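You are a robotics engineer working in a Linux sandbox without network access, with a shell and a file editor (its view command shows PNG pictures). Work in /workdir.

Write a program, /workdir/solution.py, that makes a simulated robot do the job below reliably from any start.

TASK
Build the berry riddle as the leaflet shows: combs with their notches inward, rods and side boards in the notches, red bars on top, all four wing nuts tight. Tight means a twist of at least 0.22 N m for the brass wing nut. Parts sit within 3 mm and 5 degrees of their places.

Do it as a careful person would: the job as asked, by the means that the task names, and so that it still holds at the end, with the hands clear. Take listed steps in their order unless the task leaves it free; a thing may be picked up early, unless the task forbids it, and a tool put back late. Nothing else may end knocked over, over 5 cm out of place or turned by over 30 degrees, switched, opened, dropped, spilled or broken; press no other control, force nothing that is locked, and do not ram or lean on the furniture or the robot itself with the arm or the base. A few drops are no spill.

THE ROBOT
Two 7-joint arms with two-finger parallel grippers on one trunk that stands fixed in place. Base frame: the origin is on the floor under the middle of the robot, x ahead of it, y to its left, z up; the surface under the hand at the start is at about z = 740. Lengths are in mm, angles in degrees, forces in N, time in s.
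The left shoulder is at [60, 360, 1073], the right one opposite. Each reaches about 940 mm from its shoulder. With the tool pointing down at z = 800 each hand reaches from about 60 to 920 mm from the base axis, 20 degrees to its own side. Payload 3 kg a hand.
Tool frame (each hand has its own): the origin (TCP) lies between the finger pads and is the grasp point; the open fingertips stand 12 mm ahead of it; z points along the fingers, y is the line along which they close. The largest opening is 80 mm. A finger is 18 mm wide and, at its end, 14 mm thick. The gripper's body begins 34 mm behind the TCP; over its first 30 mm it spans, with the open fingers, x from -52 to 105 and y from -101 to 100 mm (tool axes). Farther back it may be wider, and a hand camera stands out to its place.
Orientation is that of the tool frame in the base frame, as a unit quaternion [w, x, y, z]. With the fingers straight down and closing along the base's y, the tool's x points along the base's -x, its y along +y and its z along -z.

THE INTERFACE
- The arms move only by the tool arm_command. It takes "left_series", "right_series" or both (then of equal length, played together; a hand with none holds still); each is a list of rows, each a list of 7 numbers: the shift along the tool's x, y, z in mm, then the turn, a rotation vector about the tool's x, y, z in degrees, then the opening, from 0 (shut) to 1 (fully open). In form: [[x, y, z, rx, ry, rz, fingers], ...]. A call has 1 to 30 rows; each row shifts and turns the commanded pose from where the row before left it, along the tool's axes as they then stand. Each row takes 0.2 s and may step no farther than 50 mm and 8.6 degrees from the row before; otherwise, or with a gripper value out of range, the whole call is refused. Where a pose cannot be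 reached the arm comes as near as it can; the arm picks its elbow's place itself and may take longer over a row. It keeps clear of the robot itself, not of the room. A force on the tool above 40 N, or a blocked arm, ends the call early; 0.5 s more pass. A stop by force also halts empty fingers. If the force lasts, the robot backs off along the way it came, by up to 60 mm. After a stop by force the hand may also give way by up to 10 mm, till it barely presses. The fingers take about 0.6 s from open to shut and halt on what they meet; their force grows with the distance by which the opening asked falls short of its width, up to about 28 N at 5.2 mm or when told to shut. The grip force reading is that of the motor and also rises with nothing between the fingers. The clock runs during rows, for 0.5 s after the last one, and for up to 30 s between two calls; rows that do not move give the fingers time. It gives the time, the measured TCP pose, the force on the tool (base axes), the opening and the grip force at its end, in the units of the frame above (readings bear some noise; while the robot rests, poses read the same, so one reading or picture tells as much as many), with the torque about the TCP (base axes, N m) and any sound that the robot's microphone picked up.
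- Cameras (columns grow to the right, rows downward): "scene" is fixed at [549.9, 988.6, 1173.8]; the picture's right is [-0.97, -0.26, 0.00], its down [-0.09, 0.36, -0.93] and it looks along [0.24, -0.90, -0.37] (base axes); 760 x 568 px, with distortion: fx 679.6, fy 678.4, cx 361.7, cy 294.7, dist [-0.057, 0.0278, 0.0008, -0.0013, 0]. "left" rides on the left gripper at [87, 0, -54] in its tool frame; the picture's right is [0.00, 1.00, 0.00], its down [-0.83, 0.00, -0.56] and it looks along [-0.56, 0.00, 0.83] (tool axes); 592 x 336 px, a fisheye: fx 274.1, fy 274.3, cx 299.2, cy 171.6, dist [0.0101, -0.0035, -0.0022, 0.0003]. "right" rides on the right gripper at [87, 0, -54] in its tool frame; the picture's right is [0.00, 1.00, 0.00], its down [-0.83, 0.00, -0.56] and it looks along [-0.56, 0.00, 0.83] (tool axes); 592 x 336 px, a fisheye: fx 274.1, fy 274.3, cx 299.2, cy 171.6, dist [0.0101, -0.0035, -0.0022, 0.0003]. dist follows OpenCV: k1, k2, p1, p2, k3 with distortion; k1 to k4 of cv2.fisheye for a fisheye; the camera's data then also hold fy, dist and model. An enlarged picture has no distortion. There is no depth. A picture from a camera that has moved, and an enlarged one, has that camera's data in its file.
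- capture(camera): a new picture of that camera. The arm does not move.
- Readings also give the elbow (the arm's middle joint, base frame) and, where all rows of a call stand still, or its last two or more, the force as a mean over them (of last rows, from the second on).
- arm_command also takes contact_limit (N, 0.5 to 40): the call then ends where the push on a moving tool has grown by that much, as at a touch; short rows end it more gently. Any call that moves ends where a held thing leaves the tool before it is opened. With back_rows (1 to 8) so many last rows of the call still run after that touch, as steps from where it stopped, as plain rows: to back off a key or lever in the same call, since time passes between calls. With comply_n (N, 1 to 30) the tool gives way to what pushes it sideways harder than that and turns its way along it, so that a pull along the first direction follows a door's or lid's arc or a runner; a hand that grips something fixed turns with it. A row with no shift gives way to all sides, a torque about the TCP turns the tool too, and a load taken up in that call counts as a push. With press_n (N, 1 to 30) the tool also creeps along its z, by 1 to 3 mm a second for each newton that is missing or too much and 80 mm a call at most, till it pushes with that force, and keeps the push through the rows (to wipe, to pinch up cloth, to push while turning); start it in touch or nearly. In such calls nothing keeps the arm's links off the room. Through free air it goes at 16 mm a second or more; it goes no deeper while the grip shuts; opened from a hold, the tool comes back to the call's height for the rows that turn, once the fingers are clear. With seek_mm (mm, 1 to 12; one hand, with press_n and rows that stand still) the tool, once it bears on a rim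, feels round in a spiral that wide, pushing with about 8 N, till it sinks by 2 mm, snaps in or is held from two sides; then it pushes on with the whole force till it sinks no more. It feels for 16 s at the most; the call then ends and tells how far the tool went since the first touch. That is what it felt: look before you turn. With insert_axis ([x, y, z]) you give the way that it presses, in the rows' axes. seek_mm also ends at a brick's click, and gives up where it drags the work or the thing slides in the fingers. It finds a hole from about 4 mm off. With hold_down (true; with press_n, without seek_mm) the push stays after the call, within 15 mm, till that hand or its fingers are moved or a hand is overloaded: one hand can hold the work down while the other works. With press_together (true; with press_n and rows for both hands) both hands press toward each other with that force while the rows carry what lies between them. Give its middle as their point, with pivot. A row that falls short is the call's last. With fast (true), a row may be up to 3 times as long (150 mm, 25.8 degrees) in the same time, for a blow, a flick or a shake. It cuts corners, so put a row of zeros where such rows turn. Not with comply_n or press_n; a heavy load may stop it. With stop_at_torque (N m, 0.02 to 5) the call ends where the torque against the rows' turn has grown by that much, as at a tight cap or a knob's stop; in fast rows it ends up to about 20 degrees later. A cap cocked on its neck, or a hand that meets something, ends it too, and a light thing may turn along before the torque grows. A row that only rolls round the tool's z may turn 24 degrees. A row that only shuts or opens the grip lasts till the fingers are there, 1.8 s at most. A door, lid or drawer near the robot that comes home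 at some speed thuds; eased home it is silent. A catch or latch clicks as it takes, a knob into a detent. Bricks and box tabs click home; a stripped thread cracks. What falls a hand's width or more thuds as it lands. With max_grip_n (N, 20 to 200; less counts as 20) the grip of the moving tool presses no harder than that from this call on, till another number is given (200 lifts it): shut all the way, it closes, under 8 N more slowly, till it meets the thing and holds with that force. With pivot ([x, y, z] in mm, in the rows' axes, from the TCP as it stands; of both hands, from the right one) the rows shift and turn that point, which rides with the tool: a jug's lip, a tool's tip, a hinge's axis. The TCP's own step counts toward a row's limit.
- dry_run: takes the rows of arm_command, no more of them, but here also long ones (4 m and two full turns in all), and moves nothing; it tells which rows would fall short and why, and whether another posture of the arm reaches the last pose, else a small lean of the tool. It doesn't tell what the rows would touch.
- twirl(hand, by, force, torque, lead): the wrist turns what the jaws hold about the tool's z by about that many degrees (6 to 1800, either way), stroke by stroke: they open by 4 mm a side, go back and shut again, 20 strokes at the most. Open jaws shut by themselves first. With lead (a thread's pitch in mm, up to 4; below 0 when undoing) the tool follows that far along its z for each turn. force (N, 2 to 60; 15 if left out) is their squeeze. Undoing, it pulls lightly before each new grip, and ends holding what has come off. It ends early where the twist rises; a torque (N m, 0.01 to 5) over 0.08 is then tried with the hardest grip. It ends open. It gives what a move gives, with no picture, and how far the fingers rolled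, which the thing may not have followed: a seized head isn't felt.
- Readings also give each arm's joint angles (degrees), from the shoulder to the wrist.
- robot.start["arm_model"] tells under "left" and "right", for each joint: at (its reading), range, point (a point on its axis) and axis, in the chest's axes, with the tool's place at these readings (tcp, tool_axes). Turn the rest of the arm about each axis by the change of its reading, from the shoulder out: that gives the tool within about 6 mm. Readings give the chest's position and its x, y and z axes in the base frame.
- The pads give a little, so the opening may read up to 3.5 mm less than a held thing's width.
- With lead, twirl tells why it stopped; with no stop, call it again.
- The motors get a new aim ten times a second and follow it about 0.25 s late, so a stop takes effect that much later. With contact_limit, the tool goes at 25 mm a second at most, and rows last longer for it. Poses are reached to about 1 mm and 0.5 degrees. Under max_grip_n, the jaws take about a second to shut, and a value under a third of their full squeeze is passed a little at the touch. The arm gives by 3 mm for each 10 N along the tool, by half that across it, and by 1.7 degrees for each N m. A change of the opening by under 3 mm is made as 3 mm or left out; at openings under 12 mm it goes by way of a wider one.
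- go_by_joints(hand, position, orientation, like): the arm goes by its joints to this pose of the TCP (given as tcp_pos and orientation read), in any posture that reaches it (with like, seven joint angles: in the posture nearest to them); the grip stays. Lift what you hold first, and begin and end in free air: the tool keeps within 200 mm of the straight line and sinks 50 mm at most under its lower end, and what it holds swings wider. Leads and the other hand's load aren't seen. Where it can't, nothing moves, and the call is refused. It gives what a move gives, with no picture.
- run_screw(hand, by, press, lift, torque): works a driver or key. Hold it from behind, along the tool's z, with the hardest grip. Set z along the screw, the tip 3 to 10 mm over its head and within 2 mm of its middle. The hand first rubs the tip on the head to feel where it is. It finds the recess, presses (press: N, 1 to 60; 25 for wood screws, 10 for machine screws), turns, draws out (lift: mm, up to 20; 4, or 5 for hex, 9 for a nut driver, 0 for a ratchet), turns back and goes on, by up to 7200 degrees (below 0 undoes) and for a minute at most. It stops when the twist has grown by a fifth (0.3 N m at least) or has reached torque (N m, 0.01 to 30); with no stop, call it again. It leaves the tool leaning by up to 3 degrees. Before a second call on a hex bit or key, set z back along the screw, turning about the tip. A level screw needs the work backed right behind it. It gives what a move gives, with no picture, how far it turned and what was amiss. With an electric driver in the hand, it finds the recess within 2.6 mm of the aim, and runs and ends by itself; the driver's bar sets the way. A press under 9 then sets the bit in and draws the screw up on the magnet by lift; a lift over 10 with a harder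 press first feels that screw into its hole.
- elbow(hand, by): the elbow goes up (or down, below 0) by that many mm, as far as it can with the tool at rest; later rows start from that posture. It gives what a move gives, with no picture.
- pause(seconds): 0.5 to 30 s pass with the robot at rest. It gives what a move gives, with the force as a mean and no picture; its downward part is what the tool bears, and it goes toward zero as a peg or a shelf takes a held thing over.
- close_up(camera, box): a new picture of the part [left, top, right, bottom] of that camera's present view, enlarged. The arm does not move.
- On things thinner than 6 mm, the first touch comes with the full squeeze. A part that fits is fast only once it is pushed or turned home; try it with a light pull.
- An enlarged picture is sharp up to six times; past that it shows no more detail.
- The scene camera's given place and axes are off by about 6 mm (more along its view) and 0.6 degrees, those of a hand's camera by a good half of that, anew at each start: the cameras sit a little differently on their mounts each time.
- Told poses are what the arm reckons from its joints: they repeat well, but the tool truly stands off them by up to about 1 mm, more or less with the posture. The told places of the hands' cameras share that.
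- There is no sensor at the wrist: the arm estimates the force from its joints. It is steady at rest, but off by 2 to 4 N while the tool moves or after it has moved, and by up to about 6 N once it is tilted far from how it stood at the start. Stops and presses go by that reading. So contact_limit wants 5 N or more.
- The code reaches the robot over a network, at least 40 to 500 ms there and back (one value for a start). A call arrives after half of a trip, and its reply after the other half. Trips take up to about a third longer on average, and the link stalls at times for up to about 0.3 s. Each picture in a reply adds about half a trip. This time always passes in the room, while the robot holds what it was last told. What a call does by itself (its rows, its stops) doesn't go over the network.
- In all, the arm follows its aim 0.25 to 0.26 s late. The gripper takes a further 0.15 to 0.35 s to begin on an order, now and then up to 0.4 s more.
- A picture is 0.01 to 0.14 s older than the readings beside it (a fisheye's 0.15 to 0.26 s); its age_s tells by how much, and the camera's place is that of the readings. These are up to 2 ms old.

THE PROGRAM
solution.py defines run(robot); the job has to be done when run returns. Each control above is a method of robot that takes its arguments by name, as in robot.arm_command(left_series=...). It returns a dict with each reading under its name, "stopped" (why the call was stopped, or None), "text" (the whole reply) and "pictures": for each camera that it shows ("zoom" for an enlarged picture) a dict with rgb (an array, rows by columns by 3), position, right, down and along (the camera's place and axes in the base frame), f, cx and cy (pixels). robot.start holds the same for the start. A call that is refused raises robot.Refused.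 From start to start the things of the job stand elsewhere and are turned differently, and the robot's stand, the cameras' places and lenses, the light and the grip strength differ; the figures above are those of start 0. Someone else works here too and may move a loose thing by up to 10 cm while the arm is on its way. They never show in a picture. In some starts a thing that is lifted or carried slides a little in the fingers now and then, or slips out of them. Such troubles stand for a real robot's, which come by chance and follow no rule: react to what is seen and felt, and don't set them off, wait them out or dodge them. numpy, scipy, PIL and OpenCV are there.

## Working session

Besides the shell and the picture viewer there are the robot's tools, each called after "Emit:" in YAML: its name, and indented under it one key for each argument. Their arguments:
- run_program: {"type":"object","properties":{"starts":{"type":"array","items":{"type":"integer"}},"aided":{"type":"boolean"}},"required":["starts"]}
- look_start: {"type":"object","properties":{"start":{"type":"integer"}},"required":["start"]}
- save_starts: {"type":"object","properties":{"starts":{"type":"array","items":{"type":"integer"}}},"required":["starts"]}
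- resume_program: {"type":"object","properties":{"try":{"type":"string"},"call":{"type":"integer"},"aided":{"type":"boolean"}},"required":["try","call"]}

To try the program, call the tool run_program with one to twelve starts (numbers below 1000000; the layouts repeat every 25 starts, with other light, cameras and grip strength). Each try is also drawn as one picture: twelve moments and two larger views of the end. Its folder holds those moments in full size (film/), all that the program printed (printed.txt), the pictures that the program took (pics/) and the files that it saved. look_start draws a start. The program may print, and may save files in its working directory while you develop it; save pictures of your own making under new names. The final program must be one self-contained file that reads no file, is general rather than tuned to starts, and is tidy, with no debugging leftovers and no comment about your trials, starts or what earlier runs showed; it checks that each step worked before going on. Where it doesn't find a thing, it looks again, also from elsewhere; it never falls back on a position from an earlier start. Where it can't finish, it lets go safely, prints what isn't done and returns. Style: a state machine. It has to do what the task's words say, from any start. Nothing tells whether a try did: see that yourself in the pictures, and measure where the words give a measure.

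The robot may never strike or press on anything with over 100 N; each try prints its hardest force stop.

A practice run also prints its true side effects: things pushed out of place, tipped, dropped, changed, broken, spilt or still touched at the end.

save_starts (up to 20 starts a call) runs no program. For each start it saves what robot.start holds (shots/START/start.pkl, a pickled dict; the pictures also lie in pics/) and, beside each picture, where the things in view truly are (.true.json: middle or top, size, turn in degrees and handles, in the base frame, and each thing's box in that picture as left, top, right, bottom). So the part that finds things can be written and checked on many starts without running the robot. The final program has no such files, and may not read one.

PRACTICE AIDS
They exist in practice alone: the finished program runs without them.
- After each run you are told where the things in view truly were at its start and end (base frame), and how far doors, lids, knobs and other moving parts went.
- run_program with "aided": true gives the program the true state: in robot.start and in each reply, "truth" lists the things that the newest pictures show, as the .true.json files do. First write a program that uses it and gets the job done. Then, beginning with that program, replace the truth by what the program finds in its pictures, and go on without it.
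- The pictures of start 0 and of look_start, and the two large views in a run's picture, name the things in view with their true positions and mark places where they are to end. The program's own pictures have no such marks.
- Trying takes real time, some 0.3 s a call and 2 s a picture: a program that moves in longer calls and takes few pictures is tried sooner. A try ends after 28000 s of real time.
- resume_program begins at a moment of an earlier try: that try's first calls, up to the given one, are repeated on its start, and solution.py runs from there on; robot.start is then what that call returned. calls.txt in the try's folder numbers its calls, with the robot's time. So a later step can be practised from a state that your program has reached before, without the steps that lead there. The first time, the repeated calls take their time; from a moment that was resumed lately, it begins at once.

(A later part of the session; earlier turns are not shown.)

```bash
cd /workdir && cat src/60_plan.py
```

```text
# ---------------------------------------------------------------- planning

@dataclasses.dataclass
class Grip:
    width: float        # between the pads
    heights: tuple      # of the TCP over the pivot
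    offsets: tuple      # of the TCP from the part's middle toward the camera; the first is the best
    pitches: tuple = (0,)
    turns: tuple = (0,)
    cost: float = 0.0   # a grip that costs is only for moving a part on the table
    rolls: tuple = (0,)  # of the part, when it lies right for this grip
    pivot: float = 0.0  # the height in the part's frame about which it is rolled

    def ways(self):
        return itertools.product([self], self.rolls, (0, 180), self.turns, self.offsets, self.pitches, self.heights)

    def grasp(self, roll, turn, off, pitch, height):
        """The tool in the part's frame. A pitched tool keeps its pads over the same point, and its tips as high."""
        sin, cos = math.sin(math.radians(pitch)), math.cos(math.radians(pitch))
        tool = tool_pose(8 * sin - off, 0, height - 12.2 * (1 - cos) + 6 * abs(sin), 0, pitch)
        return shift(z=self.pivot) @ spin(x=-roll) @ spin(z=turn) @ tool


STRAY_OFFSETS = (45, 55, 35, 65, 20, 0, -20, -45, -65, 80)
GRIPS = {
    COMB: [Grip(24, (15, 20.5), (34, 25.5, 42.5, 51, 17, 0, -17, -34, -42.5, -51, 59.5, 76, -76), (0, 12, -10)),
           Grip(20, (5, 10), STRAY_OFFSETS, (0, -10, 12), cost=25, rolls=(90, -90), pivot=10),
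           Grip(24, (5, 10), STRAY_OFFSETS, (0, -10, 12), cost=25, rolls=(180,), pivot=10)],
    BAR: [Grip(24, (17, 20.5), (34, 25, 42, 12, 0, 50, -12, -25, -36, -45, 60, 78, -60, -78), (0, 12, -10)),
          Grip(26, (5, 10, 16), STRAY_OFFSETS, (0, -10, 12), cost=25, rolls=(90, -90), pivot=13),
          Grip(24, (6, 16), STRAY_OFFSETS, (0, -10, 12), cost=25, pivot=13)],
    ROD: [Grip(12, (8.2,), (38, 30, 46, 22, 54, 62, 76, 90), (0, -10)),
          Grip(12, (8.2, 10.2), STRAY_OFFSETS, (0, -10, 12), cost=25),
          Grip(12, (8.2,), (100, 112, 119, 124, -100, -112, -119, -124), cost=60)],
    BOARD: [Grip(8, (33.5, 37), (38, 30, 46, 22, 54, 12, 0, 70, 85)),
            Grip(38, (7, 9.2, 11), STRAY_OFFSETS, (0, -10, 12), cost=25, rolls=(90, -90), pivot=19),
            Grip(8, (15, 21), STRAY_OFFSETS, (0, -10, 12), cost=25, rolls=(0, 180), pivot=19)],
    NUT: [Grip(16.5, (13.6,), (0,), (0, -10, 12, -15, 30, 44), (0, -22, 22)),
          Grip(16.5, (16.5,), (0,), (0, -10, 12, -15, 30), (0, -22, 22), cost=25),
          Grip(35.8, (18,), (0,), (0, -15, 25, 44), (90, 77, 103), cost=25),
          Grip(35.8, (5.5, 7.2, 8.8), (0,), (0, -15, -24, 25, 40, 48), (90,), cost=25,
               rolls=(60, -60, 90, -90, 122, -122, 150, -150, 180), pivot=15),
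          Grip(19.5, (6, 8, 10, 12), (0,), (0, -10, 12), cost=60, rolls=(60, -60, 90, -90, 122, -122), pivot=8)],
}
WALL_GRIP = Grip(14, (BASE_TOP - 3,), (0, -8, -16, 5), (0, -6, -12, 15))
SHUT_FINGERS = Grip(0, (), ())
ORDER = (COMB, ROD, BOARD, BAR, NUT)
ENTRY = {COMB: STUD_TOP - BASE_TOP, BAR: STUD_TOP - BASE_TOP - COMB_HEIGHT, ROD: COMB_HEIGHT - NOTCH_FLOOR,
         BOARD: COMB_HEIGHT - NOTCH_FLOOR, NUT: STUD_TOP - BASE_TOP - COMB_HEIGHT - BAR_HEIGHT}
WAYS_ROUND = {COMB: (0,), BAR: (0, 180), ROD: (0, 180), BOARD: (0, 180), NUT: tuple(range(0, 360, 30))}
PLAY = np.array([1.3, 1.3, 0, 0, 0, 0.7])   # of a part in its seat
RELEASE_GAP = 8.0
LEAST_ROOM = 1.2
BODY_MARGIN = 2.5   # the gripper's body needs so much more room than the fingers
RUN_UP = 5.0   # of the fingers, before they push a part


@dataclasses.dataclass(eq=False)
class Seat:
    shape: Shape
    place: np.ndarray   # in the base's frame
    part: Part = None
    twist: float = 0.0  # that a nut has been seen to bear


def make_seats():
    """The places of the parts, in the order of the leaflet. Every other rod goes first, to leave the fingers room."""
    floor, top = BASE_TOP + NOTCH_FLOOR, BASE_TOP + COMB_HEIGHT
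    return ([Seat(COMB, flat_pose(STUD_X * s, 0, BASE_TOP, 90 * s)) for s in (-1, 1)]
            + [Seat(ROD, shift(0, y, floor + ROD_RADIUS)) for y in ROD_NOTCHES[::2] + ROD_NOTCHES[1::2]]
            + [Seat(BOARD, shift(0, y, floor)) for y in BOARD_NOTCHES]
            + [Seat(BAR, flat_pose(STUD_X * s, 0, top, 90 * s)) for s in (-1, 1)]
            + [Seat(NUT, shift(x, y, top + BAR_HEIGHT)) for x, y in STUD_PLACES])


@dataclasses.dataclass
class Move:
    """How a part gets to a seat, or to a place on the table."""
    cost: float
    arm: Arm
    part: Part
    grasp: np.ndarray   # the tool in the part's frame
    grip: Grip
    gap: float          # of the open fingers
    roll: float = 0.0   # with which the part is set down
    goal: np.ndarray = None
    seat: Seat = None
    short: float = 0.0  # how far above its seat the part has to be let go
    onward: "Move" = None  # the move of the other hand, which takes the part over

    @property
    def tool(self):
        """Where the hand takes hold. The fingers shut level, and square a part that leans."""
        return unrolled(self.part.pose @ self.grasp)

    @property
    def lifted(self):
        """Where the hand has the part clear of everything, even if it slopes."""
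        return at_height(self.tool, TRAVEL_Z + 130 * abs(self.part.pose[2, 0]))


class Room:
    """How far the hand, at some pose, stays from a set of points and from the table."""

    def __init__(self, tool, points):
        points = apply(inverse(tool), points[points[:, 2] > tool[2, 3] - 22])
        x, y, z = np.abs(points.T)
        self.beside_fingers = points[(x < 18) & (y < 70)]
        self.body = box_distance(points[(points[:, 2] < -26) & (x < 115) & (y < 112)], HAND).min(initial=10) - BODY_MARGIN
        if min(apply(tool, corners(HAND))[:, 2].min() - 8, apply(tool, [[5, 0, 12.2], [-5, 0, 12.2]])[:, 2].min()) < TABLE_Z + 0.5:
            self.body = -1

    def at(self, gap):
        return min(self.body, box_distance(self.beside_fingers, finger_boxes(gap)).min(initial=8))


def centred(held, grasp):
    """A part's pose in the tool's frame once the fingers have pushed it to their middle and squared it."""
    miss = difference(grasp, inverse(held))
    return inverse(grasp @ offset(miss * [1, 0, 1, 0, 1, 0]))


def within_play(place, pose):
    return place @ offset(np.clip(difference(place, pose), -PLAY, PLAY))


def around(points, pose, radius):
    return points[np.linalg.norm(points[:, :2] - pose[:2, 3], axis=1) < radius]


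def apart(a, b):
    return box_distance(apply(inverse(a.pose), b.points), a.shape.boxes).min()


class Bench:
    """What is known of the table, and the planning of moves on it."""

    def __init__(self, arms):
        self.arms, self.seats = arms, make_seats()
        self.base, self.loose = None, []
        self.site = None               # where the base is to stand while the riddle is built
        self.free = None               # the cells on which nothing fixed stands
        self.fixed = np.zeros((0, 3))  # points of the rack and the leaflet
        self.vacated = []              # the places from which parts had to be moved
        self.blocked = []              # the poses on the way to which a hand met something

    @property
    def built(self):
        return [self.base] + [seat.part for seat in self.seats if seat.part]

    @property
    def riddle(self):
        """The built parts that sit squarely on the base."""
        return [part for part in self.built if part.shape is not NUT]

    @property
    def parts(self):
        return self.built + self.loose

    def others(self, part):
        return [other for other in self.parts if other is not part]

    def neighbours(self, parts):
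        return [other for other in self.loose if other not in parts and any(apart(part, other) < 40 for part in parts)]

    def solids(self, but=None):
        return [other.solid for other in self.others(but)]

    def points(self, parts):
        return np.concatenate([self.fixed] + [part.points for part in parts])

    def set_base(self, pose):
        change, self.base.pose = pose @ inverse(self.base.pose), pose
        for part in self.built[1:]:
            part.pose = change @ part.pose

    def build_in(self, part, seat):
        self.loose.remove(part)
        seat.part = part

    def take_note(self, parts):
        """Adds parts that have been found; one of them may lie in its seat."""
        for part in parts:
            self.loose.append(part)
            for seat in self.open_seats():
                place = self.place_of(seat, part.pose)
                if seat.shape is part.shape and not seat.part and (np.abs(difference(place, part.pose)) < [4, 2.5, 2.5, 180, 1, 2]).all():
                    if part.shape is ROD or tilt_of(part.pose) < 4:
                        self.build_in(part, seat)
                        part.pose = within_play(place, part.pose)

    def seat_of(self, part):
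        return next(seat for seat in self.seats if seat.part is part)

    def place_of(self, seat, like=None):
        """Where a seat is now, turned the way round that is most like a pose. Rods and boards go by the combs."""
        pose = self.base.pose @ seat.place
        position, yaw = pose[:3, 3], yaw_of(pose)
        if seat.shape in (ROD, BOARD):
            notches = [apply(comb.part.pose @ inverse(comb.place) @ seat.place, [np.sign(comb.place[0, 3]) * STUD_X, 0, 0])
                       for comb in self.seats[:2]]
            position[:2], yaw = np.mean(notches, axis=0)[:2], math.degrees(math.atan2(*(notches[1] - notches[0])[1::-1]))
        way = 0 if like is None else min(WAYS_ROUND[seat.shape], key=lambda way: abs(wrap(yaw + way - yaw_of(like))))
        return flat_pose(*position, yaw + way)

    def open_combs(self):
        """The combs on the base, as long as no bar covers them."""
        covered = any(seat.part for seat in self.seats if seat.shape is BAR)
        return [seat.part for seat in self.seats[:2] if seat.part and not covered]

    def open_seats(self):
        """The seats of the leaflet's steps so far, but for those that a later part covers."""
        filled = {seat.shape for seat in self.seats if seat.part}
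        due = [seat.shape for seat in self.next_seats()]
        shapes = [shape for shape, cover in ((COMB, ROD), (ROD, BAR), (BOARD, BAR), (BAR, NUT)) if cover not in filled]
        return [seat for seat in self.seats if seat.shape in shapes and (seat.shape in filled or seat.shape in due)]

    def take_in(self, survey):
        clutter = survey.clutter(self.parts)
        self.free = survey.table & ~clutter & ~survey.leaflet
        wall = survey.leaflet & ~ndimage.binary_erosion(survey.leaflet)
        self.fixed = np.concatenate([GRID[clutter] + CLUTTER_HEIGHT * Z]
                                    + [GRID[wall][::3] + height * Z for height in range(10, 200, 20)])

    def next_seats(self):
        """The empty seats of the leaflet's present step."""
        empty = [seat for seat in self.seats if not seat.part]
        return [seat for seat in empty if seat.shape is empty[0].shape][:1 if empty and empty[0].shape is ROD else None]

    def missing(self):
        """How many of the parts of each shape are not accounted for."""
        lacking = collections.Counter(seat.shape for seat in self.seats if not seat.part)
        return lacking - collections.Counter(part.shape for part in self.loose)

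    def built_before(self, shape):
        """The riddle on its site, as it may be when a part of this shape is due."""
        return [Part(BASE, self.site)] + [Part(seat.shape, self.site @ seat.place) for seat in self.seats
                                          if ORDER.index(seat.shape) < ORDER.index(shape) or shape is NUT]

    def picks(self, part, points, any_grip=False):
        """The ways to take hold of a part, the best first."""
        own, points, found = part.points, around(points, part.pose, 260), []
        grips = [grip for grip in GRIPS[part.shape] if any_grip or part.astray or not grip.cost or part.shape is NUT]
        for grip, roll, flip, turn, off, pitch, height in (way for grip in grips for way in grip.ways()):
            if abs(wrap(roll_of(part.pose) - roll)) > (50 if roll == 0 or part.shape is not NUT else 20):
                continue
            move = Move(0, None, part, grip.grasp(roll, flip + turn, off, pitch, height), grip, 0, roll)
            tool, lifted = move.tool, move.lifted
            slacks = [min(arm.slack(tool), arm.slack(lifted)) for arm in self.arms]
            if (max(slacks) < 4 or (pitch and Room(tool, own).body < 0.5)
                    or any(np.abs(difference(tool, other)).max() < 6 for other in self.blocked)):
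                continue
            room, width = Room(tool, points), grip.width + 36 * abs((part.pose @ move.grasp)[2, 1])
            space, margin = max((min(room.at(width + 2 * margin), margin), margin) for margin in (1.5, 2, 3, 4.5, 6))
            if space < LEAST_ROOM:
                continue
            cost = (grip.cost + 0.25 * abs(off - grip.offsets[0]) + 0.6 * abs(pitch) + 0.4 * abs(turn - grip.turns[0])
                    + abs(height - grip.heights[0]) + 40 / space + width - grip.width)
            found += [dataclasses.replace(move, cost=cost + 60 / slack, arm=arm, gap=width + 2 * margin)
                      for arm, slack in zip(self.arms, slacks) if slack >= 4]
        return sorted(found, key=lambda move: move.cost)

    def put(self, move, goal, points, seat=None):
        """The move with this goal, if the hand can get there."""
        shape, tool = move.part.shape, goal @ move.grasp
        slack = min(move.arm.slack(tool), move.arm.slack(at_height(tool, TRAVEL_Z + 45)))
        if slack < 4:
            return None
        cost = move.cost + 60 / slack + abs(move.arm.roll(tool) - move.arm.roll(move.tool)) / 40
        for short in (0, 11.5, 13) if seat and shape is ROD else (0,):
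            space = Room(raised(tool, short), points).at(move.grip.width + RELEASE_GAP)
            if space >= LEAST_ROOM:
                return dataclasses.replace(move, cost=cost + 10 / space + 3 * short, goal=goal, seat=seat, short=short)
        return None

    def suits(self, move, seat, tool):
        """Whether the grasp allows the work at the seat."""
        if move.grip.cost:
            return False
        if seat.shape is NUT:
            return tool[2, 2] < -0.95 and move.arm.slack(tool_pose(*tool[:2, 3], TRAVEL_Z)) > 15
        return abs(move.grasp[0, 3]) < 56

    def into(self, picks, seat, base, points):
        """The best of the picks by which the part can be put into a seat."""
        best = None
        for move in picks:
            if best and move.cost > best.cost:
                break
            for way in WAYS_ROUND[seat.shape]:
                goal = base @ seat.place @ spin(z=way)
                option = self.suits(move, seat, goal @ move.grasp) and self.put(move, goal, points, seat)
                if option and (not best or option.cost < best.cost):
                    best = option
        return best

    def plan_build(self, seats):
        """The best direct move of a loose part into one of these seats."""
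        moves = []
        for part in self.loose:
            if part.shape is seats[0].shape:
                points = self.points(self.others(part))
                picks = self.picks(part, points)
                moves += [self.into(picks, seat, self.base.pose, points) for seat in seats]
        return min(filter(None, moves), key=lambda move: move.cost, default=None)

    def serves(self, part, seat, others):
        """Whether a part can be taken to a seat when its turn has come, even if it lies a little off."""
        later = [other for other in others if ORDER.index(other.shape) >= ORDER.index(part.shape)]
        points, turn = self.points(self.built_before(part.shape) + later), 6 * (part.shape is NUT)
        strays = (Part(part.shape, shift(x, y) @ part.pose @ spin(z=turn * np.sign(x))) for x in (-3, 3) for y in (-3, 3))
        return all(self.into(self.picks(stray, points)[:30], seat, self.site, points) for stray in strays)

    def hinders(self, part, others):
        """Whether a part would keep the hand from one of the others that is due before it."""
        for other in others:
            if ORDER.index(other.shape) < ORDER.index(part.shape) and len(around(other.points, part.pose, 150)):
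                rest = [each for each in others if each is not other]
                if apart(part, other) < 45 and not self.picks(other, self.points(rest + [part])):
                    return True
        return False

    def free_spots(self, part, keep_clear):
        """Poses on the table with room round them, first the roomy ones that are near and not at the table's edge."""
        shape, free = part.shape, self.free.copy()
        for other in [*self.others(part), *keep_clear]:
            if other.shape is BASE:
                cv2.fillConvexPoly(free.view(np.uint8), cv2.convexHull(np.c_[cells(other.points)[::-1]].astype(np.int32)), 0)
            free[cells(other.points)] = False
        space, edge = ndimage.distance_transform_edt(free) * CELL, GRID[self.free, 0].min()
        outline, spots = shape.skin[shape.skin[:, 2] < shape.skin[:, 2].min() + 4][::3], []
        for place in GRID[::5, ::6][space[::5, ::6] > 20]:
            for yaw in range(0, 180, 30 if shape is NUT else 90):
                pose = flat_pose(*place[:2], TABLE_Z + ROD_RADIUS * (shape is ROD), yaw)
                points = apply(pose, outline)
                least = space[cells(points)].min()
                if least > 15 and all(distance(pose, other) > 25 for other in [part.pose, *self.vacated]):
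                    way = distance(pose, part.pose) + 0.5 * distance(pose, self.site)
                    spots.append((way + 6 * max(0, 40 - least) + 50 * max(0, 25 - least) + 3 * max(0, edge + 90 - place[0]), pose))
        return [pose for _, pose in sorted(spots, key=lambda spot: spot[0])]

    def plan_park(self, part, seat=None, keep_clear=(), picks=None):
        """A move to a free place on the table; if a seat is given, to one from which the part can go there."""
        shape, points = part.shape, self.points(self.others(part))
        picks = self.picks(part, points, any_grip=True) if picks is None else picks
        loose = [other for other in self.loose if other is not part]
        picks = [move for arm in self.arms for move in [move for move in picks if move.arm is arm][:6]]
        stretch = 0 if shape is NUT else 60
        builders = [arm for arm in self.arms if not seat or arm.slack(tool_pose(*(self.site @ seat.place)[:2, 3], TRAVEL_Z)) > -stretch]
        tried, effort = [], 0
        for place in self.free_spots(part, keep_clear) if picks else []:
            tool = tool_pose(*place[:3, 3])
            if (not any(arm.slack(tool) > -stretch for arm in builders) or not any(move.arm.slack(tool) > -stretch for move in picks)
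                    or shape is not NUT and any(alike(place, other) for other in tried[-300:])):
                continue
            tried.append(place)
            near = around(points, place, 215)
            moves = [self.put(move, shape.lying(place @ spin(z=way), move.roll), near) for move in picks for way in (0, 180)]
            move = min(filter(None, moves), key=lambda move: move.cost, default=None)
            if move:
                parked, effort = Part(shape, shape.lying(move.goal, 0)), effort + (1 if shape is NUT else 5)
                if not seat or move.roll or self.serves(parked, seat, loose) and not self.hinders(parked, loose):
                    return move
            if effort > 400:
                break
        return None

    def plan_righting(self, part):
        """A toppled nut is turned by the wrist as far as the table allows; a longer part takes both hands."""
        picks = [move for move in self.picks(part, self.points(self.others(part))) if move.roll]
        if part.shape is not NUT:
            return next(filter(None, map(self.plan_hand_over, picks[:12])), None)
        roll, turned = roll_of(part.pose), []
        for move, turn in itertools.product(picks, (100, 90, 82, 74, 66)):
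            rest = roll - np.clip(roll, -turn, turn)
            if Room(NUT.lying(part.pose, rest) @ move.grasp, np.zeros((0, 3))).body > 0:
                turned.append(dataclasses.replace(move, roll=rest, cost=move.cost + 2 * abs(rest)))
        return self.plan_park(part, picks=sorted(turned, key=lambda move: move.cost))

    def plan_hand_over(self, move):
        """The other hand takes the far end, from a quarter turn nearer to the part's top, and sets it down."""
        taker = next(arm for arm in self.arms if arm is not move.arm)
        roll, turn = move.roll - math.copysign(90, move.roll), 0 if move.grasp[0, 0] > 0 else 180
        grip = next(grip for grip in GRIPS[move.part.shape] if roll in grip.rolls)
        for off in (45, 55, 65):
            grasp = grip.grasp(roll, turn, off, 0, grip.heights[0])
            if box_distance(apply(inverse(grasp) @ move.grasp, skin(HAND, 10)), HAND).min() > 7:
                onward = self.plan_park(move.part, picks=[Move(0, taker, move.part, grasp, grip, grip.width + 16, roll)])
                return onward and dataclasses.replace(move, onward=onward)
        return None

    def seats_by_need(self, part):
        """The empty seats of this part's kind, first those that the fewest of the other loose parts can go to."""
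        rest = [other for other in self.loose if other is not part and other.shape is part.shape]
        seats = [seat for seat in self.seats if seat.shape is part.shape and not seat.part]
        if part.shape is not NUT:
            return seats[:1]
        return sorted(seats, key=lambda seat: sum(self.serves(other, seat, []) for other in rest))

    def base_sweep(self, site):
        """The base along its way to a site; it turns toward the end, when it has left its neighbours."""
        start, way = self.base.pose, []
        for share in np.linspace(0, 1, 13):
            turn = wrap(yaw_of(site) - yaw_of(start)) * share ** 2
            way.append(Part(BASE, flat_pose(*(start[:2, 3] + share * (site[:2, 3] - start[:2, 3])), start[2, 3], yaw_of(start) + turn)))
        return way

    def in_the_way(self, site):
        """The loose parts that the base would touch on its way to a site, and whether it would touch the rack."""
        outline = np.array([box(-130, 130, -96, 96, -20, 100)])
        backs = [inverse(base.pose) for base in self.base_sweep(site)]

        def touched(points):
            gaps = [box_distance(apply(back, points), outline).min(initial=99) for back in backs]
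            return min(gaps) < min(6.0, gaps[0] - 1.0) or gaps[0] < -4

        return [part for part in self.loose if touched(part.points)], touched(self.fixed)

    def choose_site(self):
        """Near the table's edge, in the middle, where each arm reaches the studs on its side."""
        x = GRID[self.free & (np.abs(GRID[..., 1]) < 150), 0].min() + 96 + 13
        yaw = 90 + 180 * round((yaw_of(self.base.pose) - 90) / 180)

        def trouble(site):
            parts, rack = self.in_the_way(site)
            return 100 * rack + 3 * len(parts) + abs(site[1, 3]) / 30

        self.site = min((flat_pose(x, y, TABLE_Z, yaw) for y in range(-50, 51, 5)), key=trouble)

    def cramped_nuts(self):
        """The nuts that would be hard to get at once the riddle stands on its site."""
        points = self.points(self.built_before(NUT))
        return [part for part in self.loose if part.shape is NUT and len(self.picks(part, points)) < 8]

    def site_away_from(self, parts):
        """The site near by that best lets the hand get at one of these parts, which lie too close to the riddle."""
        def room(part, step):
            riddle = [Part(built.shape, step @ built.pose) for built in self.built]
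            return len(self.picks(part, self.points(riddle + [other for other in self.loose if other is not part])))

        parts, options = [part for part in parts if room(part, shift()) < 3], []
        for x, y in itertools.product((0, 30), [side * by for side in (-1, 1) for by in (12, 24, 40, 60, 100, 150, 200, 260)]):
            site = shift(x, y) @ self.base.pose
            tools = [tool_pose(*apply(site, (*stud, 0))[:2], TRAVEL_Z) for stud in STUD_PLACES]
            if all(any(arm.slack(tool) > 15 for arm in self.arms) for tool in tools) and not any(self.in_the_way(site)):
                options += [(min(room(part, shift(x, y)), 20) - x / 3 - abs(y) / 40, site) for part in parts]
        worth, site = max(options, key=lambda option: option[0], default=(0, None))
        return site if worth > 0 else None

    def plan_shove(self, parts):
        """A push on the end of one of these parts, which leave the fingers no room, till the end of one stands out."""
        def cramped(part, among):
            return len(self.picks(part, self.points([other for other in among if other is not part]), any_grip=True)) < 3

        parts = [part for part in parts if part.shape is not NUT and cramped(part, self.parts)]
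        for by, part, way in itertools.product((40, 30), parts, (0, 180)):
            line, others = flat_pose(*part.pose[:3, 3], yaw_of(part.pose) + way), self.others(part)
            own, points = apply(inverse(line), part.points), self.points(others)
            end = own[own[:, 0] < own[:, 0].min() + 8]
            moved = Part(part.shape, shift(*by * line[:3, 0]) @ part.pose)
            if (not self.free[cells(apply(line, (own[:, 0].max() + by + 10) * X))] or not has_room(moved, others)
                    or all(cramped(other, others + [moved]) for other in [moved] + parts if other is not part)):
                continue
            moves = []
            for aside, arm in itertools.product((0, -6, 6, -11, 11), self.arms):
                tool = line @ tool_pose(end[:, 0].min() - 9 - RUN_UP, end[:, 1].mean() + aside, end[:, 2].min() + 14.2, 180)
                sweep = [tool @ shift(x) for x in np.linspace(0, by + RUN_UP, 4)]
                space = min(Room(pose, points).at(0) for pose in sweep)
                if space >= LEAST_ROOM and min(map(arm.slack, [*sweep, at_height(tool, TRAVEL_Z + 45)])) >= 4:
                    moves.append(Move(abs(aside) + 40 / space, arm, part, inverse(part.pose) @ tool, SHUT_FINGERS, 0, goal=moved.pose))
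            if moves:
                return min(moves, key=lambda move: move.cost)
        return None

    def plan_drag(self, site):
        """A hold on the base's near wall or, where the build is in the way of that, on a comb or a bar."""
        base, moves = self.base, []
        wall = shift(y=-89 * np.sign(base.pose[0, 1]))
        holds = [(abs(off) / 4 + abs(pitch) / 2, wall @ spin(z=flip) @ tool_pose(-off, 0, height, 0, pitch), WALL_GRIP, 28)
                 for _, _, flip, _, off, pitch, height in WALL_GRIP.ways()]
        points = self.points(self.others(base))
        holds = [(cost + 20 / space, grasp, grip, gap) for cost, grasp, grip, gap in holds
                 if (space := min(Room(base.pose @ grasp, points).at(gap), Room(base.pose @ grasp, base.points).body + BODY_MARGIN)) > 3]
        holds += [(50 + move.cost, inverse(base.pose) @ move.tool, move.grip, move.gap) for part in self.built
                  if part.shape in (COMB, BAR) for move in self.picks(part, self.points(self.others(part)))]
        for arm, (cost, grasp, grip, gap) in itertools.product(self.arms, holds):
            slack = min(arm.slack(pose @ grasp) for pose in (base.pose, site, raised(base.pose, TRAVEL_Z - TABLE_Z)))
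            if slack > 2:
                moves.append(Move(cost + 60 / slack, arm, base, grasp, grip, gap, goal=site))
        return min(moves, key=lambda move: move.cost, default=None)
```

```bash
cd /workdir && cat src/40_survey.py src/45_search.py
```

```text
# ---------------------------------------------------------------- finding the parts on the table

CELL = 2.0
GRID = np.stack(np.meshgrid(np.arange(440, 1100, CELL), np.arange(-760, 760, CELL), [TABLE_Z], indexing="ij"), -1)[:, :, 0]
CLUTTER_HEIGHT = 16.0

# The height of the top, and the rectangles (weight, length, width) that add up to that top and to its surround.
LOOKS = {
    BASE: (32, [(1, 258, 190), (-1, 216, 168)], [(1, 300, 232), (-1, 272, 204), (1, 190, 130)]),
    BAR: (26, [(1, 190, 22)], [(1, 222, 46), (-1, 198, 30)]),
    COMB: (20, [(1, 190, 22)], [(1, 222, 46), (-1, 198, 30)]),
    BOARD: (26, [(1, 214, 6)], [(1, 286, 50), (-1, 254, 26)]),
    ROD: (14, [(1, 238, 6)], [(1, 282, 38), (-1, 254, 18)]),
    NUT: (12, [(1, 30, 6), (1, 14, 14)], [(1, 58, 42), (-1, 46, 26)]),
}
SEARCH_REACH = {BASE: [12, 12, 4, 0.7, 0.7, 3], BAR: [14, 10, 0, 0, 0, 3], COMB: [14, 10, 0, 0, 0, 3],
                BOARD: [20, 14, 0, 0, 0, 3], ROD: [12, 7, 7, 0, 2, 2], NUT: [6, 6, 0, 0, 0, 25]}
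# The rolls at which a toppled part comes to rest; with its ends swapped, they give all the ways that it can lie.
TOPPLED = {BAR: (90,), BOARD: (90, 180), COMB: (90, 180, -90), NUT: (90, 122, 180)}


class Part:
    def __init__(self, shape, pose):
        self.shape, self.pose = shape, pose

    @property
    def solid(self):
        return self.shape.boxes, self.pose

    @property
    def points(self):
        return apply(self.pose, self.shape.skin)

    @property
    def astray(self):
        """Whether it has toppled, or rides on something."""
        return laid_level(self.shape, self.pose) is None


def joined(parts):
    """Parts that sit squarely on the first of them, as one shape in its frame."""
    shape = Shape("riddle", None, 0)
    for part in parts:
        place = inverse(parts[0].pose) @ part.pose
        place[:3, :3] = place[:3, :3].round()
        edges, rounds = part.shape.edges[::2 if part.shape is BASE else 3] @ place[:3, :3].T, part.shape.rounds[::6]
        shape.add_edges(edges[:, 0] + place[:3, 3], *edges[:, 1:].transpose(1, 0, 2))
        shape.rounds = np.r_[shape.rounds, np.c_[apply(place, rounds[:, :3]), rounds[:, 3:6] @ place[:3, :3].T, rounds[:, 6]]]
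        shape.cores = np.r_[shape.cores, np.sort(apply(place, part.shape.cores), axis=1)]
    return shape


def cells(points):
    """Where points lie on the grid."""
    index = np.round((points[..., :2] - GRID[0, 0, :2]) / CELL).astype(int)
    return tuple(np.clip(index, 0, np.array(GRID.shape[:2]) - 1).T)


def laid_level(shape, pose):
    """The pose lying level on the table, or a rod's on the rack; None where it is far from that."""
    heights = TABLE_Z + ROD_RADIUS + np.array([0, RACK_HEIGHT]) if shape is ROD else [TABLE_Z]
    z = min(heights, key=lambda height: abs(height - pose[2, 3]))
    level = abs(pose[2, 0]) < 0.05 and tilt_of(pose) < 8 or shape is NUT and tilt_of(pose) < 25
    return flat_pose(*pose[:2, 3], z, yaw_of(pose)) if level and abs(z - pose[2, 3]) < 4.5 else None


def upright(shape, pose):
    """A rod's roll means nothing, and a bar is the same upside down."""
    if shape in (ROD, BAR) and pose[2, 2] < -0.7:
        pose = pose @ shape.rolled(180)
    return unrolled(pose) if shape is ROD else pose


def reach_in(axes, reach):
    """A reach that is given in some frame, in the nearest of these other axes."""
    return (np.reshape(reach, (2, 3)) @ np.abs(axes[:3, :3]).round()).ravel()


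def locate(views, shape, guess, reach, others):
    """Fits a part that lies somewhere; one picture tells little of its height, so it is taken to lie level if it may."""
    found = fit(views, shape, guess, reach_in(spin(x=90 * round(roll_of(guess) / 90)), reach), others=others)
    level = laid_level(shape, found.pose)
    if level is not None:
        laid = refine(views, shape, level, level, [reach[0], reach[1], 0.03, 0, 0, reach[5]], others)
        if laid.support > found.support - 0.12:
            return laid
    return Fit(upright(shape, found.pose), found.support, found.points)


def seek(views, shape, pose):
    """Fits a thing that may have been pushed across the table, from where it was outward."""
    steps = itertools.product(range(-100, 101, 25), range(-100, 101, 25), (0, -11, 11, -22, 22))
    best = Fit(pose)
    for x, y, yaw in sorted(steps, key=lambda step: math.hypot(*step[:2]) + 8 * abs(step[2])):
        found = fit(views, shape, pose @ flat_pose(x, y, 0, yaw), [16, 16, 0, 0, 0, 6])
        best = found if found.support > best.support and found.points > 200 else best
        if best.support > 0.68:
            break
    return best


def fit_on_stud(views, guess):
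    """Fits a nut, whichever way its wings stand."""
    best = Fit(guess, 0.33)
    for turn in (0, -45, 45, 90):
        if best.support < 0.6:
            found = fit(views, NUT, guess @ spin(z=turn), [2, 2, 3, 0, 0, 25], [0.5, 0.5, 3, 0, 0, 25])
            best = found if found.support > best.support else best
    return best


def reconsider(views, shape, found, others):
    """Where the fit of a part is doubtful, it may lie on another of its faces, or a rod on top of others."""
    best, guesses, reach = found, [], SEARCH_REACH[shape]
    if shape in TOPPLED:
        middle = found.pose @ shift(*shape.spine[10])
        guesses = [shape.lying(middle @ spin(z=way), roll) for roll in (0, *TOPPLED[shape]) for way in (0, 180)]
    elif shape is ROD and len(views) > 1:
        guesses, reach = [raised(found.pose, 20)], [14, 18, 12, 0, 3, 2]
    for guess in guesses if 0.2 < found.support < 0.8 else []:
        other = locate(views, shape, guess, reach, others)
        if other.support > max(best.support, found.support + 0.1) and other.points > found.points / 2:
            best = other
    return best


def from_above(view, image, height=0.0):
    """An image of the view, laid on the grid at a height over the table."""
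    pixels, depth = view.project(GRID.reshape(-1, 3) + height * Z)
    pixels[depth < 20] = -9
    return cv2.remap(image.astype(np.float32), pixels.reshape(*GRID.shape[:2], 2).astype(np.float32), None, cv2.INTER_LINEAR)


def cover(view, solids, margin):
    """The pixels that these solids cover."""
    mask = np.zeros(view.rgb.shape[:2], np.uint8)
    for boxes, pose in solids:
        for block in boxes:
            pixels, depth = view.project(apply(pose, corners(block + [[-margin], [margin]])))
            if depth.min() > 5:
                cv2.fillConvexPoly(mask, cv2.convexHull(np.clip(pixels, -9999, 9999).round().astype(np.int32)), 1)
    return mask > 0


def colour_share(views, colour, solid, others):
    """How much of what the views would show of a solid has a colour; None where they show too little of it."""
    hits = total = 0
    for view in views:
        boxes, pose = solid
        mask = cover(view, [(boxes[boxes[:, 1, 2] > 3], pose)], -0.5) & ~cover(view, others + view.screens, 0.5)
        hits, total = hits + view.colours[colour][mask].sum(), total + mask.sum()
    return hits / total if total > 60 else None


def hull(mask):
    filled = np.zeros(mask.shape, np.uint8)
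    if mask.any():
        cv2.fillConvexPoly(filled, cv2.convexHull(cv2.findNonZero(mask.astype(np.uint8))), 1)
    return filled > 0


def patches_of(mask, least):
    """The connected patches of at least so many cells."""
    labels, _ = ndimage.label(mask)
    return [labels == label for label in 1 + np.flatnonzero(np.bincount(labels.ravel())[1:] >= least)]


class Survey:
    """What a set of views from above tells of the table."""

    def __init__(self, views):
        self.views = views
        self.bare = np.any([from_above(view, view.colours["table"]) > 0.5 for view in views], axis=0)
        white = np.any([from_above(view, view.colours["white"] & ~cover(view, view.screens, 4)) > 0.5 for view in views], axis=0)
        nothing = np.zeros_like(self.bare)
        blue = ndimage.binary_closing(ndimage.binary_opening(self.bare, iterations=2), iterations=3)
        self.table = hull(max(patches_of(blue, 500), key=np.sum, default=nothing))
        self.inner = ndimage.binary_erosion(self.table, iterations=5)
        white = ndimage.binary_opening(white & ~self.bare & ndimage.binary_dilation(self.table, iterations=15), iterations=2)
        self.leaflet = hull(max(patches_of(white, 300), key=lambda patch: GRID[patch, 0].mean(), default=nothing))

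    def clutter(self, known):
        """The cells on which something stands that is none of the known parts: the rods' rack, say."""
        solids = [part.solid for part in known]
        strange = np.any([from_above(view, view.colours["bright"] & ~cover(view, solids + view.screens, 3.0), CLUTTER_HEIGHT) > 0.5
                          for view in self.views], axis=0)
        strange = ndimage.binary_opening(strange & self.inner & ~self.bare & ~self.leaflet, np.ones((4, 4)))
        return ndimage.binary_closing(strange, np.ones((13, 13)))

    def candidates(self, view, shape, known):
        """Places where one view shows a patch of the shape's size and colour, as (score, pose)."""
        height, inside, around = LOOKS[shape]
        valid = from_above(view, ~cover(view, view.screens + [part.solid for part in known], 1.0), height)
        valid *= from_above(view, np.ones(view.rgb.shape[:2]), height) > 0.99
        shown = from_above(view, view.colours[shape.colour], height) * valid * (self.table & ~self.leaflet)
        patches = ndimage.binary_opening(shown > 0.5, np.ones((3, 3))) | (shape is BOARD) & (shown > 0.5)
        area = sum(weight * length * width for weight, length, width in inside) / CELL ** 2
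        if patches.sum() < 0.3 * area:
            return []
        centre, radius = cv2.minEnclosingCircle(cv2.findNonZero(patches.astype(np.uint8)))
        half, both, found = int(radius) + 20, np.dstack([shown, valid]), []
        for yaw in np.arange(0, 180, 15.0 if shape is NUT else 2.5 if shape in (ROD, BOARD) else 4.0):
            c, s = math.cos(math.radians(yaw)), math.sin(math.radians(yaw))
            turn = np.array([[s, c], [c, -s]])
            to_grid = np.c_[turn, centre - turn @ [half, half]]
            turned = cv2.warpAffine(both, to_grid, (2 * half, 2 * half), flags=cv2.INTER_LINEAR | cv2.WARP_INVERSE_MAP)
            top, rim = (sum(weight * cv2.boxFilter(turned, -1, (int(length / CELL), int(width / CELL)), normalize=False)
                            for weight, length, width in rectangles) for rectangles in (inside, around))
            score = top[..., 0] / (0.5 * np.maximum(top[..., 1], 0.5 * area) + 0.5 * area)
            score -= (4 if shape is NUT else 1) * (rim[..., 0] + 2) / (rim[..., 1] + 2)
            for row, column in np.argwhere((score > 0.4) & (score >= cv2.dilate(score, np.ones((9, 21))))):
                j, i = to_grid @ [column, row, 1]
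                z = TABLE_Z + (12 if shape is ROD else 0)
                found.append((score[row, column], flat_pose(*(GRID[0, 0, :2] + CELL * np.array([i, j])), z, yaw)))
        return found

    def match(self, shape, guess, others):
        """The shape fitted near a guess, and a score for it."""
        ways = (0, 180) if shape is COMB else (0,)
        best = max((locate(self.views, shape, guess @ spin(z=way), SEARCH_REACH[shape], others) for way in ways),
                   key=lambda found: found.support)
        share = colour_share(self.views, shape.colour, (shape.cores, best.pose), others) or 0.0
        doubt = 0.15 if Part(shape, best.pose).astray else 0.0
        if shape is ROD and best.pose[2, 3] < TABLE_Z + RACK_HEIGHT:   # a board that is seen on edge looks much like it
            doubt = max(doubt, 0.1)
        return (best.support - doubt) * min(1.0, share / 0.6) * self.inner[cells(best.pose[:3, 3])], best

    def find(self, wanted, known, earlier=()):
        """Finds so many more parts of each shape, besides the known ones; it also tries where some were seen earlier."""
        found = []
        for group in ((BASE,), (BAR,), (COMB,), (BOARD, ROD), (NUT,)):
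            shapes = [shape for shape in group if shape in wanted]
            matches, others = [], [part.solid for part in known + found]
            for shape in shapes:
                hints = [part.pose for part in earlier if part.shape is shape and rests(part, known + [p for p in earlier if p is not part])]
                tried = []
                places = [place for view in self.views for place in self.candidates(view, shape, known + found)]
                for _, guess in sorted(places, key=lambda place: -place[0]):
                    if len(tried) < 4 + sum(2 * wanted[s] for s in shapes) and not any(alike(guess, pose) for pose in tried):
                        tried.append(guess)
                tried = hints + [guess for guess in tried if not any(alike(guess, hint, 9) for hint in hints)]
                for score, best in (self.match(shape, guess, others) for guess in tried):
                    matches.append((score + 0.1 * any(alike(best.pose, hint) for hint in hints), best, shape))
            for score, best, shape in sorted(matches, key=lambda match: -match[0]):
                if (score > 0.5 and sum(other.shape is shape for other in found) < wanted[shape]
                        and (shape is BASE or has_room(Part(shape, best.pose), known + found))):
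                    part = Part(shape, reconsider(self.views, shape, best, others).pose)
                    found.append(Part(shape, best.pose) if any(overlap(part, other) for other in found) else part)
        return found


def alike(a, b, length=25):
    along, across = np.abs(difference(a, b)[:2])
    return along < length and across < 14 and (abs(wrap(yaw_of(a) - yaw_of(b), 180)) < 9 or along < 10)


def overlap(a, b):
    """Whether one part would reach into another."""
    into = inverse(b.pose) @ a.pose
    return ((box_distance(apply(into, a.shape.skin), b.shape.boxes) < -2.5).mean() > 0.04
            or a.shape is not BASE and (box_distance(apply(into, a.shape.spine), b.shape.boxes) < 3).mean() > 0.15)


def has_room(part, others):
    return part.points[:, 2].min() > TABLE_Z - 4 and not any(overlap(part, other) or overlap(other, part) for other in others)


def rests(part, others):
    """Whether the table, the rack or the other parts bear a part on both sides of its middle."""
    points = part.points
    borne = points[:, 2] < TABLE_Z + RACK_HEIGHT + 5
    for other in others:
        borne |= box_distance(apply(inverse(other.pose), points), other.shape.boxes) < 6
    along = part.shape.skin[borne, 0]
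    return along.min(initial=99) < 20 and along.max(initial=-99) > -20


# ---------------------------------------------------------------- finding a part that has fallen

STRAY_HEIGHTS = np.arange(3.0, 112.0, 2.5)
STRAY_REACH = {BAR: [14, 9, 9, 16, 3, 3], COMB: [14, 9, 9, 16, 3, 3], BOARD: [18, 9, 9, 16, 3, 3], ROD: [20, 9, 9, 0, 3, 3],
               NUT: [7, 7, 7, 18, 18, 18]}


def doubled(directions):
    """Directions at twice their angles, so that opposite ones are the same."""
    x, y = directions[..., 0], directions[..., 1]
    return unit(np.stack([x * x - y * y, 2 * x * y], -1))


class Search:
    """Looks for one part, lying in any way, by the edges beside its colour that none of the known parts accounts for."""

    def __init__(self, views, shape, known, table):
        self.views, self.shape, self.known, self.table = views, shape, known, table
        self.solids = [part.solid for part in known]
        self.masks, self.fields = zip(*map(self.strange_edges, views))

    def strange_edges(self, view):
        """Their pixels, and for every pixel the doubled normal of the nearest one, which fades with the distance."""
        colours = cv2.GaussianBlur(view.lab, (0, 0), 0.8) * np.float32([0.6, 1, 1])
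        across, down = (cv2.Sobel(colours, -1, i, 1 - i) for i in (1, 0))
        normals = unit(np.dstack([(across ** 2 - down ** 2).sum(2), 2 * (across * down).sum(2)]))
        mask = cv2.Canny((10 * across).astype(np.int16), (10 * down).astype(np.int16), 60, 140, L2gradient=True) > 0
        mask &= ndimage.binary_dilation(view.colours[self.shape.colour], iterations=2) & ~cover(view, view.screens, 2)
        mask[mask] = self.table[cells(view.at_height(np.argwhere(mask)[:, ::-1], TABLE_Z))]
        scans = [Scan(view, part.shape, part.pose, [other.solid for other in self.known if other is not part]) for part in self.known]
        expected = KDTree(np.concatenate([np.c_[scan.pixels, 6 * doubled(scan.normals)] for scan in scans]))
        mask[mask] = expected.query(np.c_[np.argwhere(mask)[:, ::-1], 6 * normals[mask]])[0] > 4
        apart, nearest = ndimage.distance_transform_edt(~mask, return_indices=True)
        return mask, (normals[tuple(nearest)] * np.exp(-apart ** 2 / 6)[..., None]).astype(np.float32)

    def evidence(self, lines):
        """For each of the points of each line, how well the views that see it show a strange edge along the line."""
        total, count = 0.0, 0.5
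        for view, field in zip(self.views, self.fields):
            pixels = view.project(lines.reshape(-1, 3))[0].reshape(*lines.shape[:2], 2)
            inside = ((pixels > 0) & (pixels < view.size)).all(2)
            agreement = -(sample(field, pixels) * doubled(pixels[:, -1:] - pixels[:, :1])).sum(2)
            total, count = total + inside * np.maximum(agreement, 0) ** 2, count + inside
        return total / count

    def long_edges(self):
        """Poses along straight edges of the part's length, as (score, pose); the other views tell how high each end lies."""
        reach, found = self.shape.spine[-1, 0], []
        for view, mask in zip(self.views, self.masks):
            strokes = cv2.HoughLinesP(mask.astype(np.uint8), 1, math.radians(0.5), 25, minLineLength=45, maxLineGap=30)
            for stroke in sorted([] if strokes is None else strokes.reshape(-1, 2, 2), key=lambda ends: -math.dist(*ends))[:30]:
                ends = [view.at_height(pixel[None], TABLE_Z + STRAY_HEIGHTS) for pixel in stroke]
                a, b = (np.reshape(points, (-1, 3)) for points in np.broadcast_arrays(ends[0][:, None], ends[1][None]))
                lying = np.abs(unit(b - a)[:, 2]) < 0.6
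                a, b = a[lying], b[lying]
                best = np.argmax(self.evidence(np.linspace(a, b, 24, axis=1)).mean(1))
                axis = unit(b[best] - a[best])
                line = (a[best] + b[best]) / 2 + np.outer(np.arange(-2 * reach, 2 * reach, 2.0), axis)
                scores = ndimage.uniform_filter1d(self.evidence(line[None])[0], int(reach), mode="constant")
                pose = unrolled(frame(line[np.argmax(scores)], np.c_[axis, np.cross(Z, axis), Z]))
                found.append((scores.max(), pose))
        return found

    def knots(self):
        """Places where the views agree on a knot of edges, as (score, pose)."""
        blurred = [cv2.GaussianBlur(mask.astype(np.float32), (0, 0), 8) for mask in self.masks]
        heights = STRAY_HEIGHTS[2::3]
        scores = np.dstack([np.sort([from_above(view, image, height) for view, image in zip(self.views, blurred)], axis=0)[1]
                            for height in heights])
        peaks = np.argwhere((scores > 0.02) & (scores >= ndimage.maximum_filter(scores, (15, 15, 99))))
        return [(scores[i, j, k], shift(*GRID[i, j] + heights[k] * Z)) for i, j, k in peaks]

    def guesses(self, pose):
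        """The ways that the part might lie with an edge along this pose, or a nut with its middle at it."""
        shape, middle = self.shape, self.shape.spine[10]
        if shape is NUT:
            return [pose @ spin(z=yaw) @ spin(x=roll) @ shift(*-middle) for roll in (0, 60, *TOPPLED[NUT]) for yaw in range(0, 360, 30)]
        if shape is ROD:
            return [pose @ shift(y=side) for side in (-5, 5)]
        if shape is BOARD:   # its upper edge in one view is easily matched with its lower one in another
            edges = np.outer(np.linspace(0, BOARD_HEIGHT, 4), Z)
        else:
            edges = np.array([[0, y, z] for y in (-12, 12) for z in (0, 2 * middle[2])])
        poses = [pose @ spin(x=roll) @ shift(*-edge) for roll in range(0, 180 if shape is BAR else 360, 30) for edge in edges]
        return [pose for pose in poses if has_room(Part(shape, raised(pose, 5)), [])]

    def score(self, found):
        """The fit's support, less where its edges are not strange ones or its faces not of its colour."""
        shown = [(sample(field, scan.pixels[:, None])[:, 0] * doubled(scan.normals)).sum(1) > 0.5
                 for view, field in zip(self.views, self.fields) for scan in scans_of([view], self.shape, found.pose, self.solids)]
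        part = Part(self.shape, found.pose)
        if found.points < 60 or not has_room(part, self.known) or not rests(part, self.known):
            return 0.0
        share = colour_share(self.views, self.shape.colour, (self.shape.cores, found.pose), []) or 0.0
        return found.support * min(1.0, np.concatenate(shown).mean() / 0.45) * min(1.0, share / 0.6)

    def find(self):
        """A list with the part, if it is seen."""
        tried, best = [], None
        for _, pose in sorted(self.knots() if self.shape is NUT else self.long_edges(), key=lambda place: -place[0]):
            if len(tried) < 5 and self.table[cells(pose[:3, 3])] and not any(alike(pose, other) for other in tried):
                tried.append(pose)
                fits = [fit(self.views, self.shape, guess, STRAY_REACH[self.shape], others=self.solids) for guess in self.guesses(pose)]
                best = max(filter(None, [best, *fits]), key=self.score, default=None)
                if best and self.score(best) > 0.85:
                    break
        if not best:
            return []
        for flipped in [best.pose @ spin(z=way) @ self.shape.rolled(roll) for roll in (0, 180) for way in (0, 180)]:
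            best = max(best, locate(self.views, self.shape, flipped, STRAY_REACH[self.shape], self.solids), key=self.score)
        return [Part(self.shape, upright(self.shape, best.pose))] if self.score(best) > 0.6 else []
```

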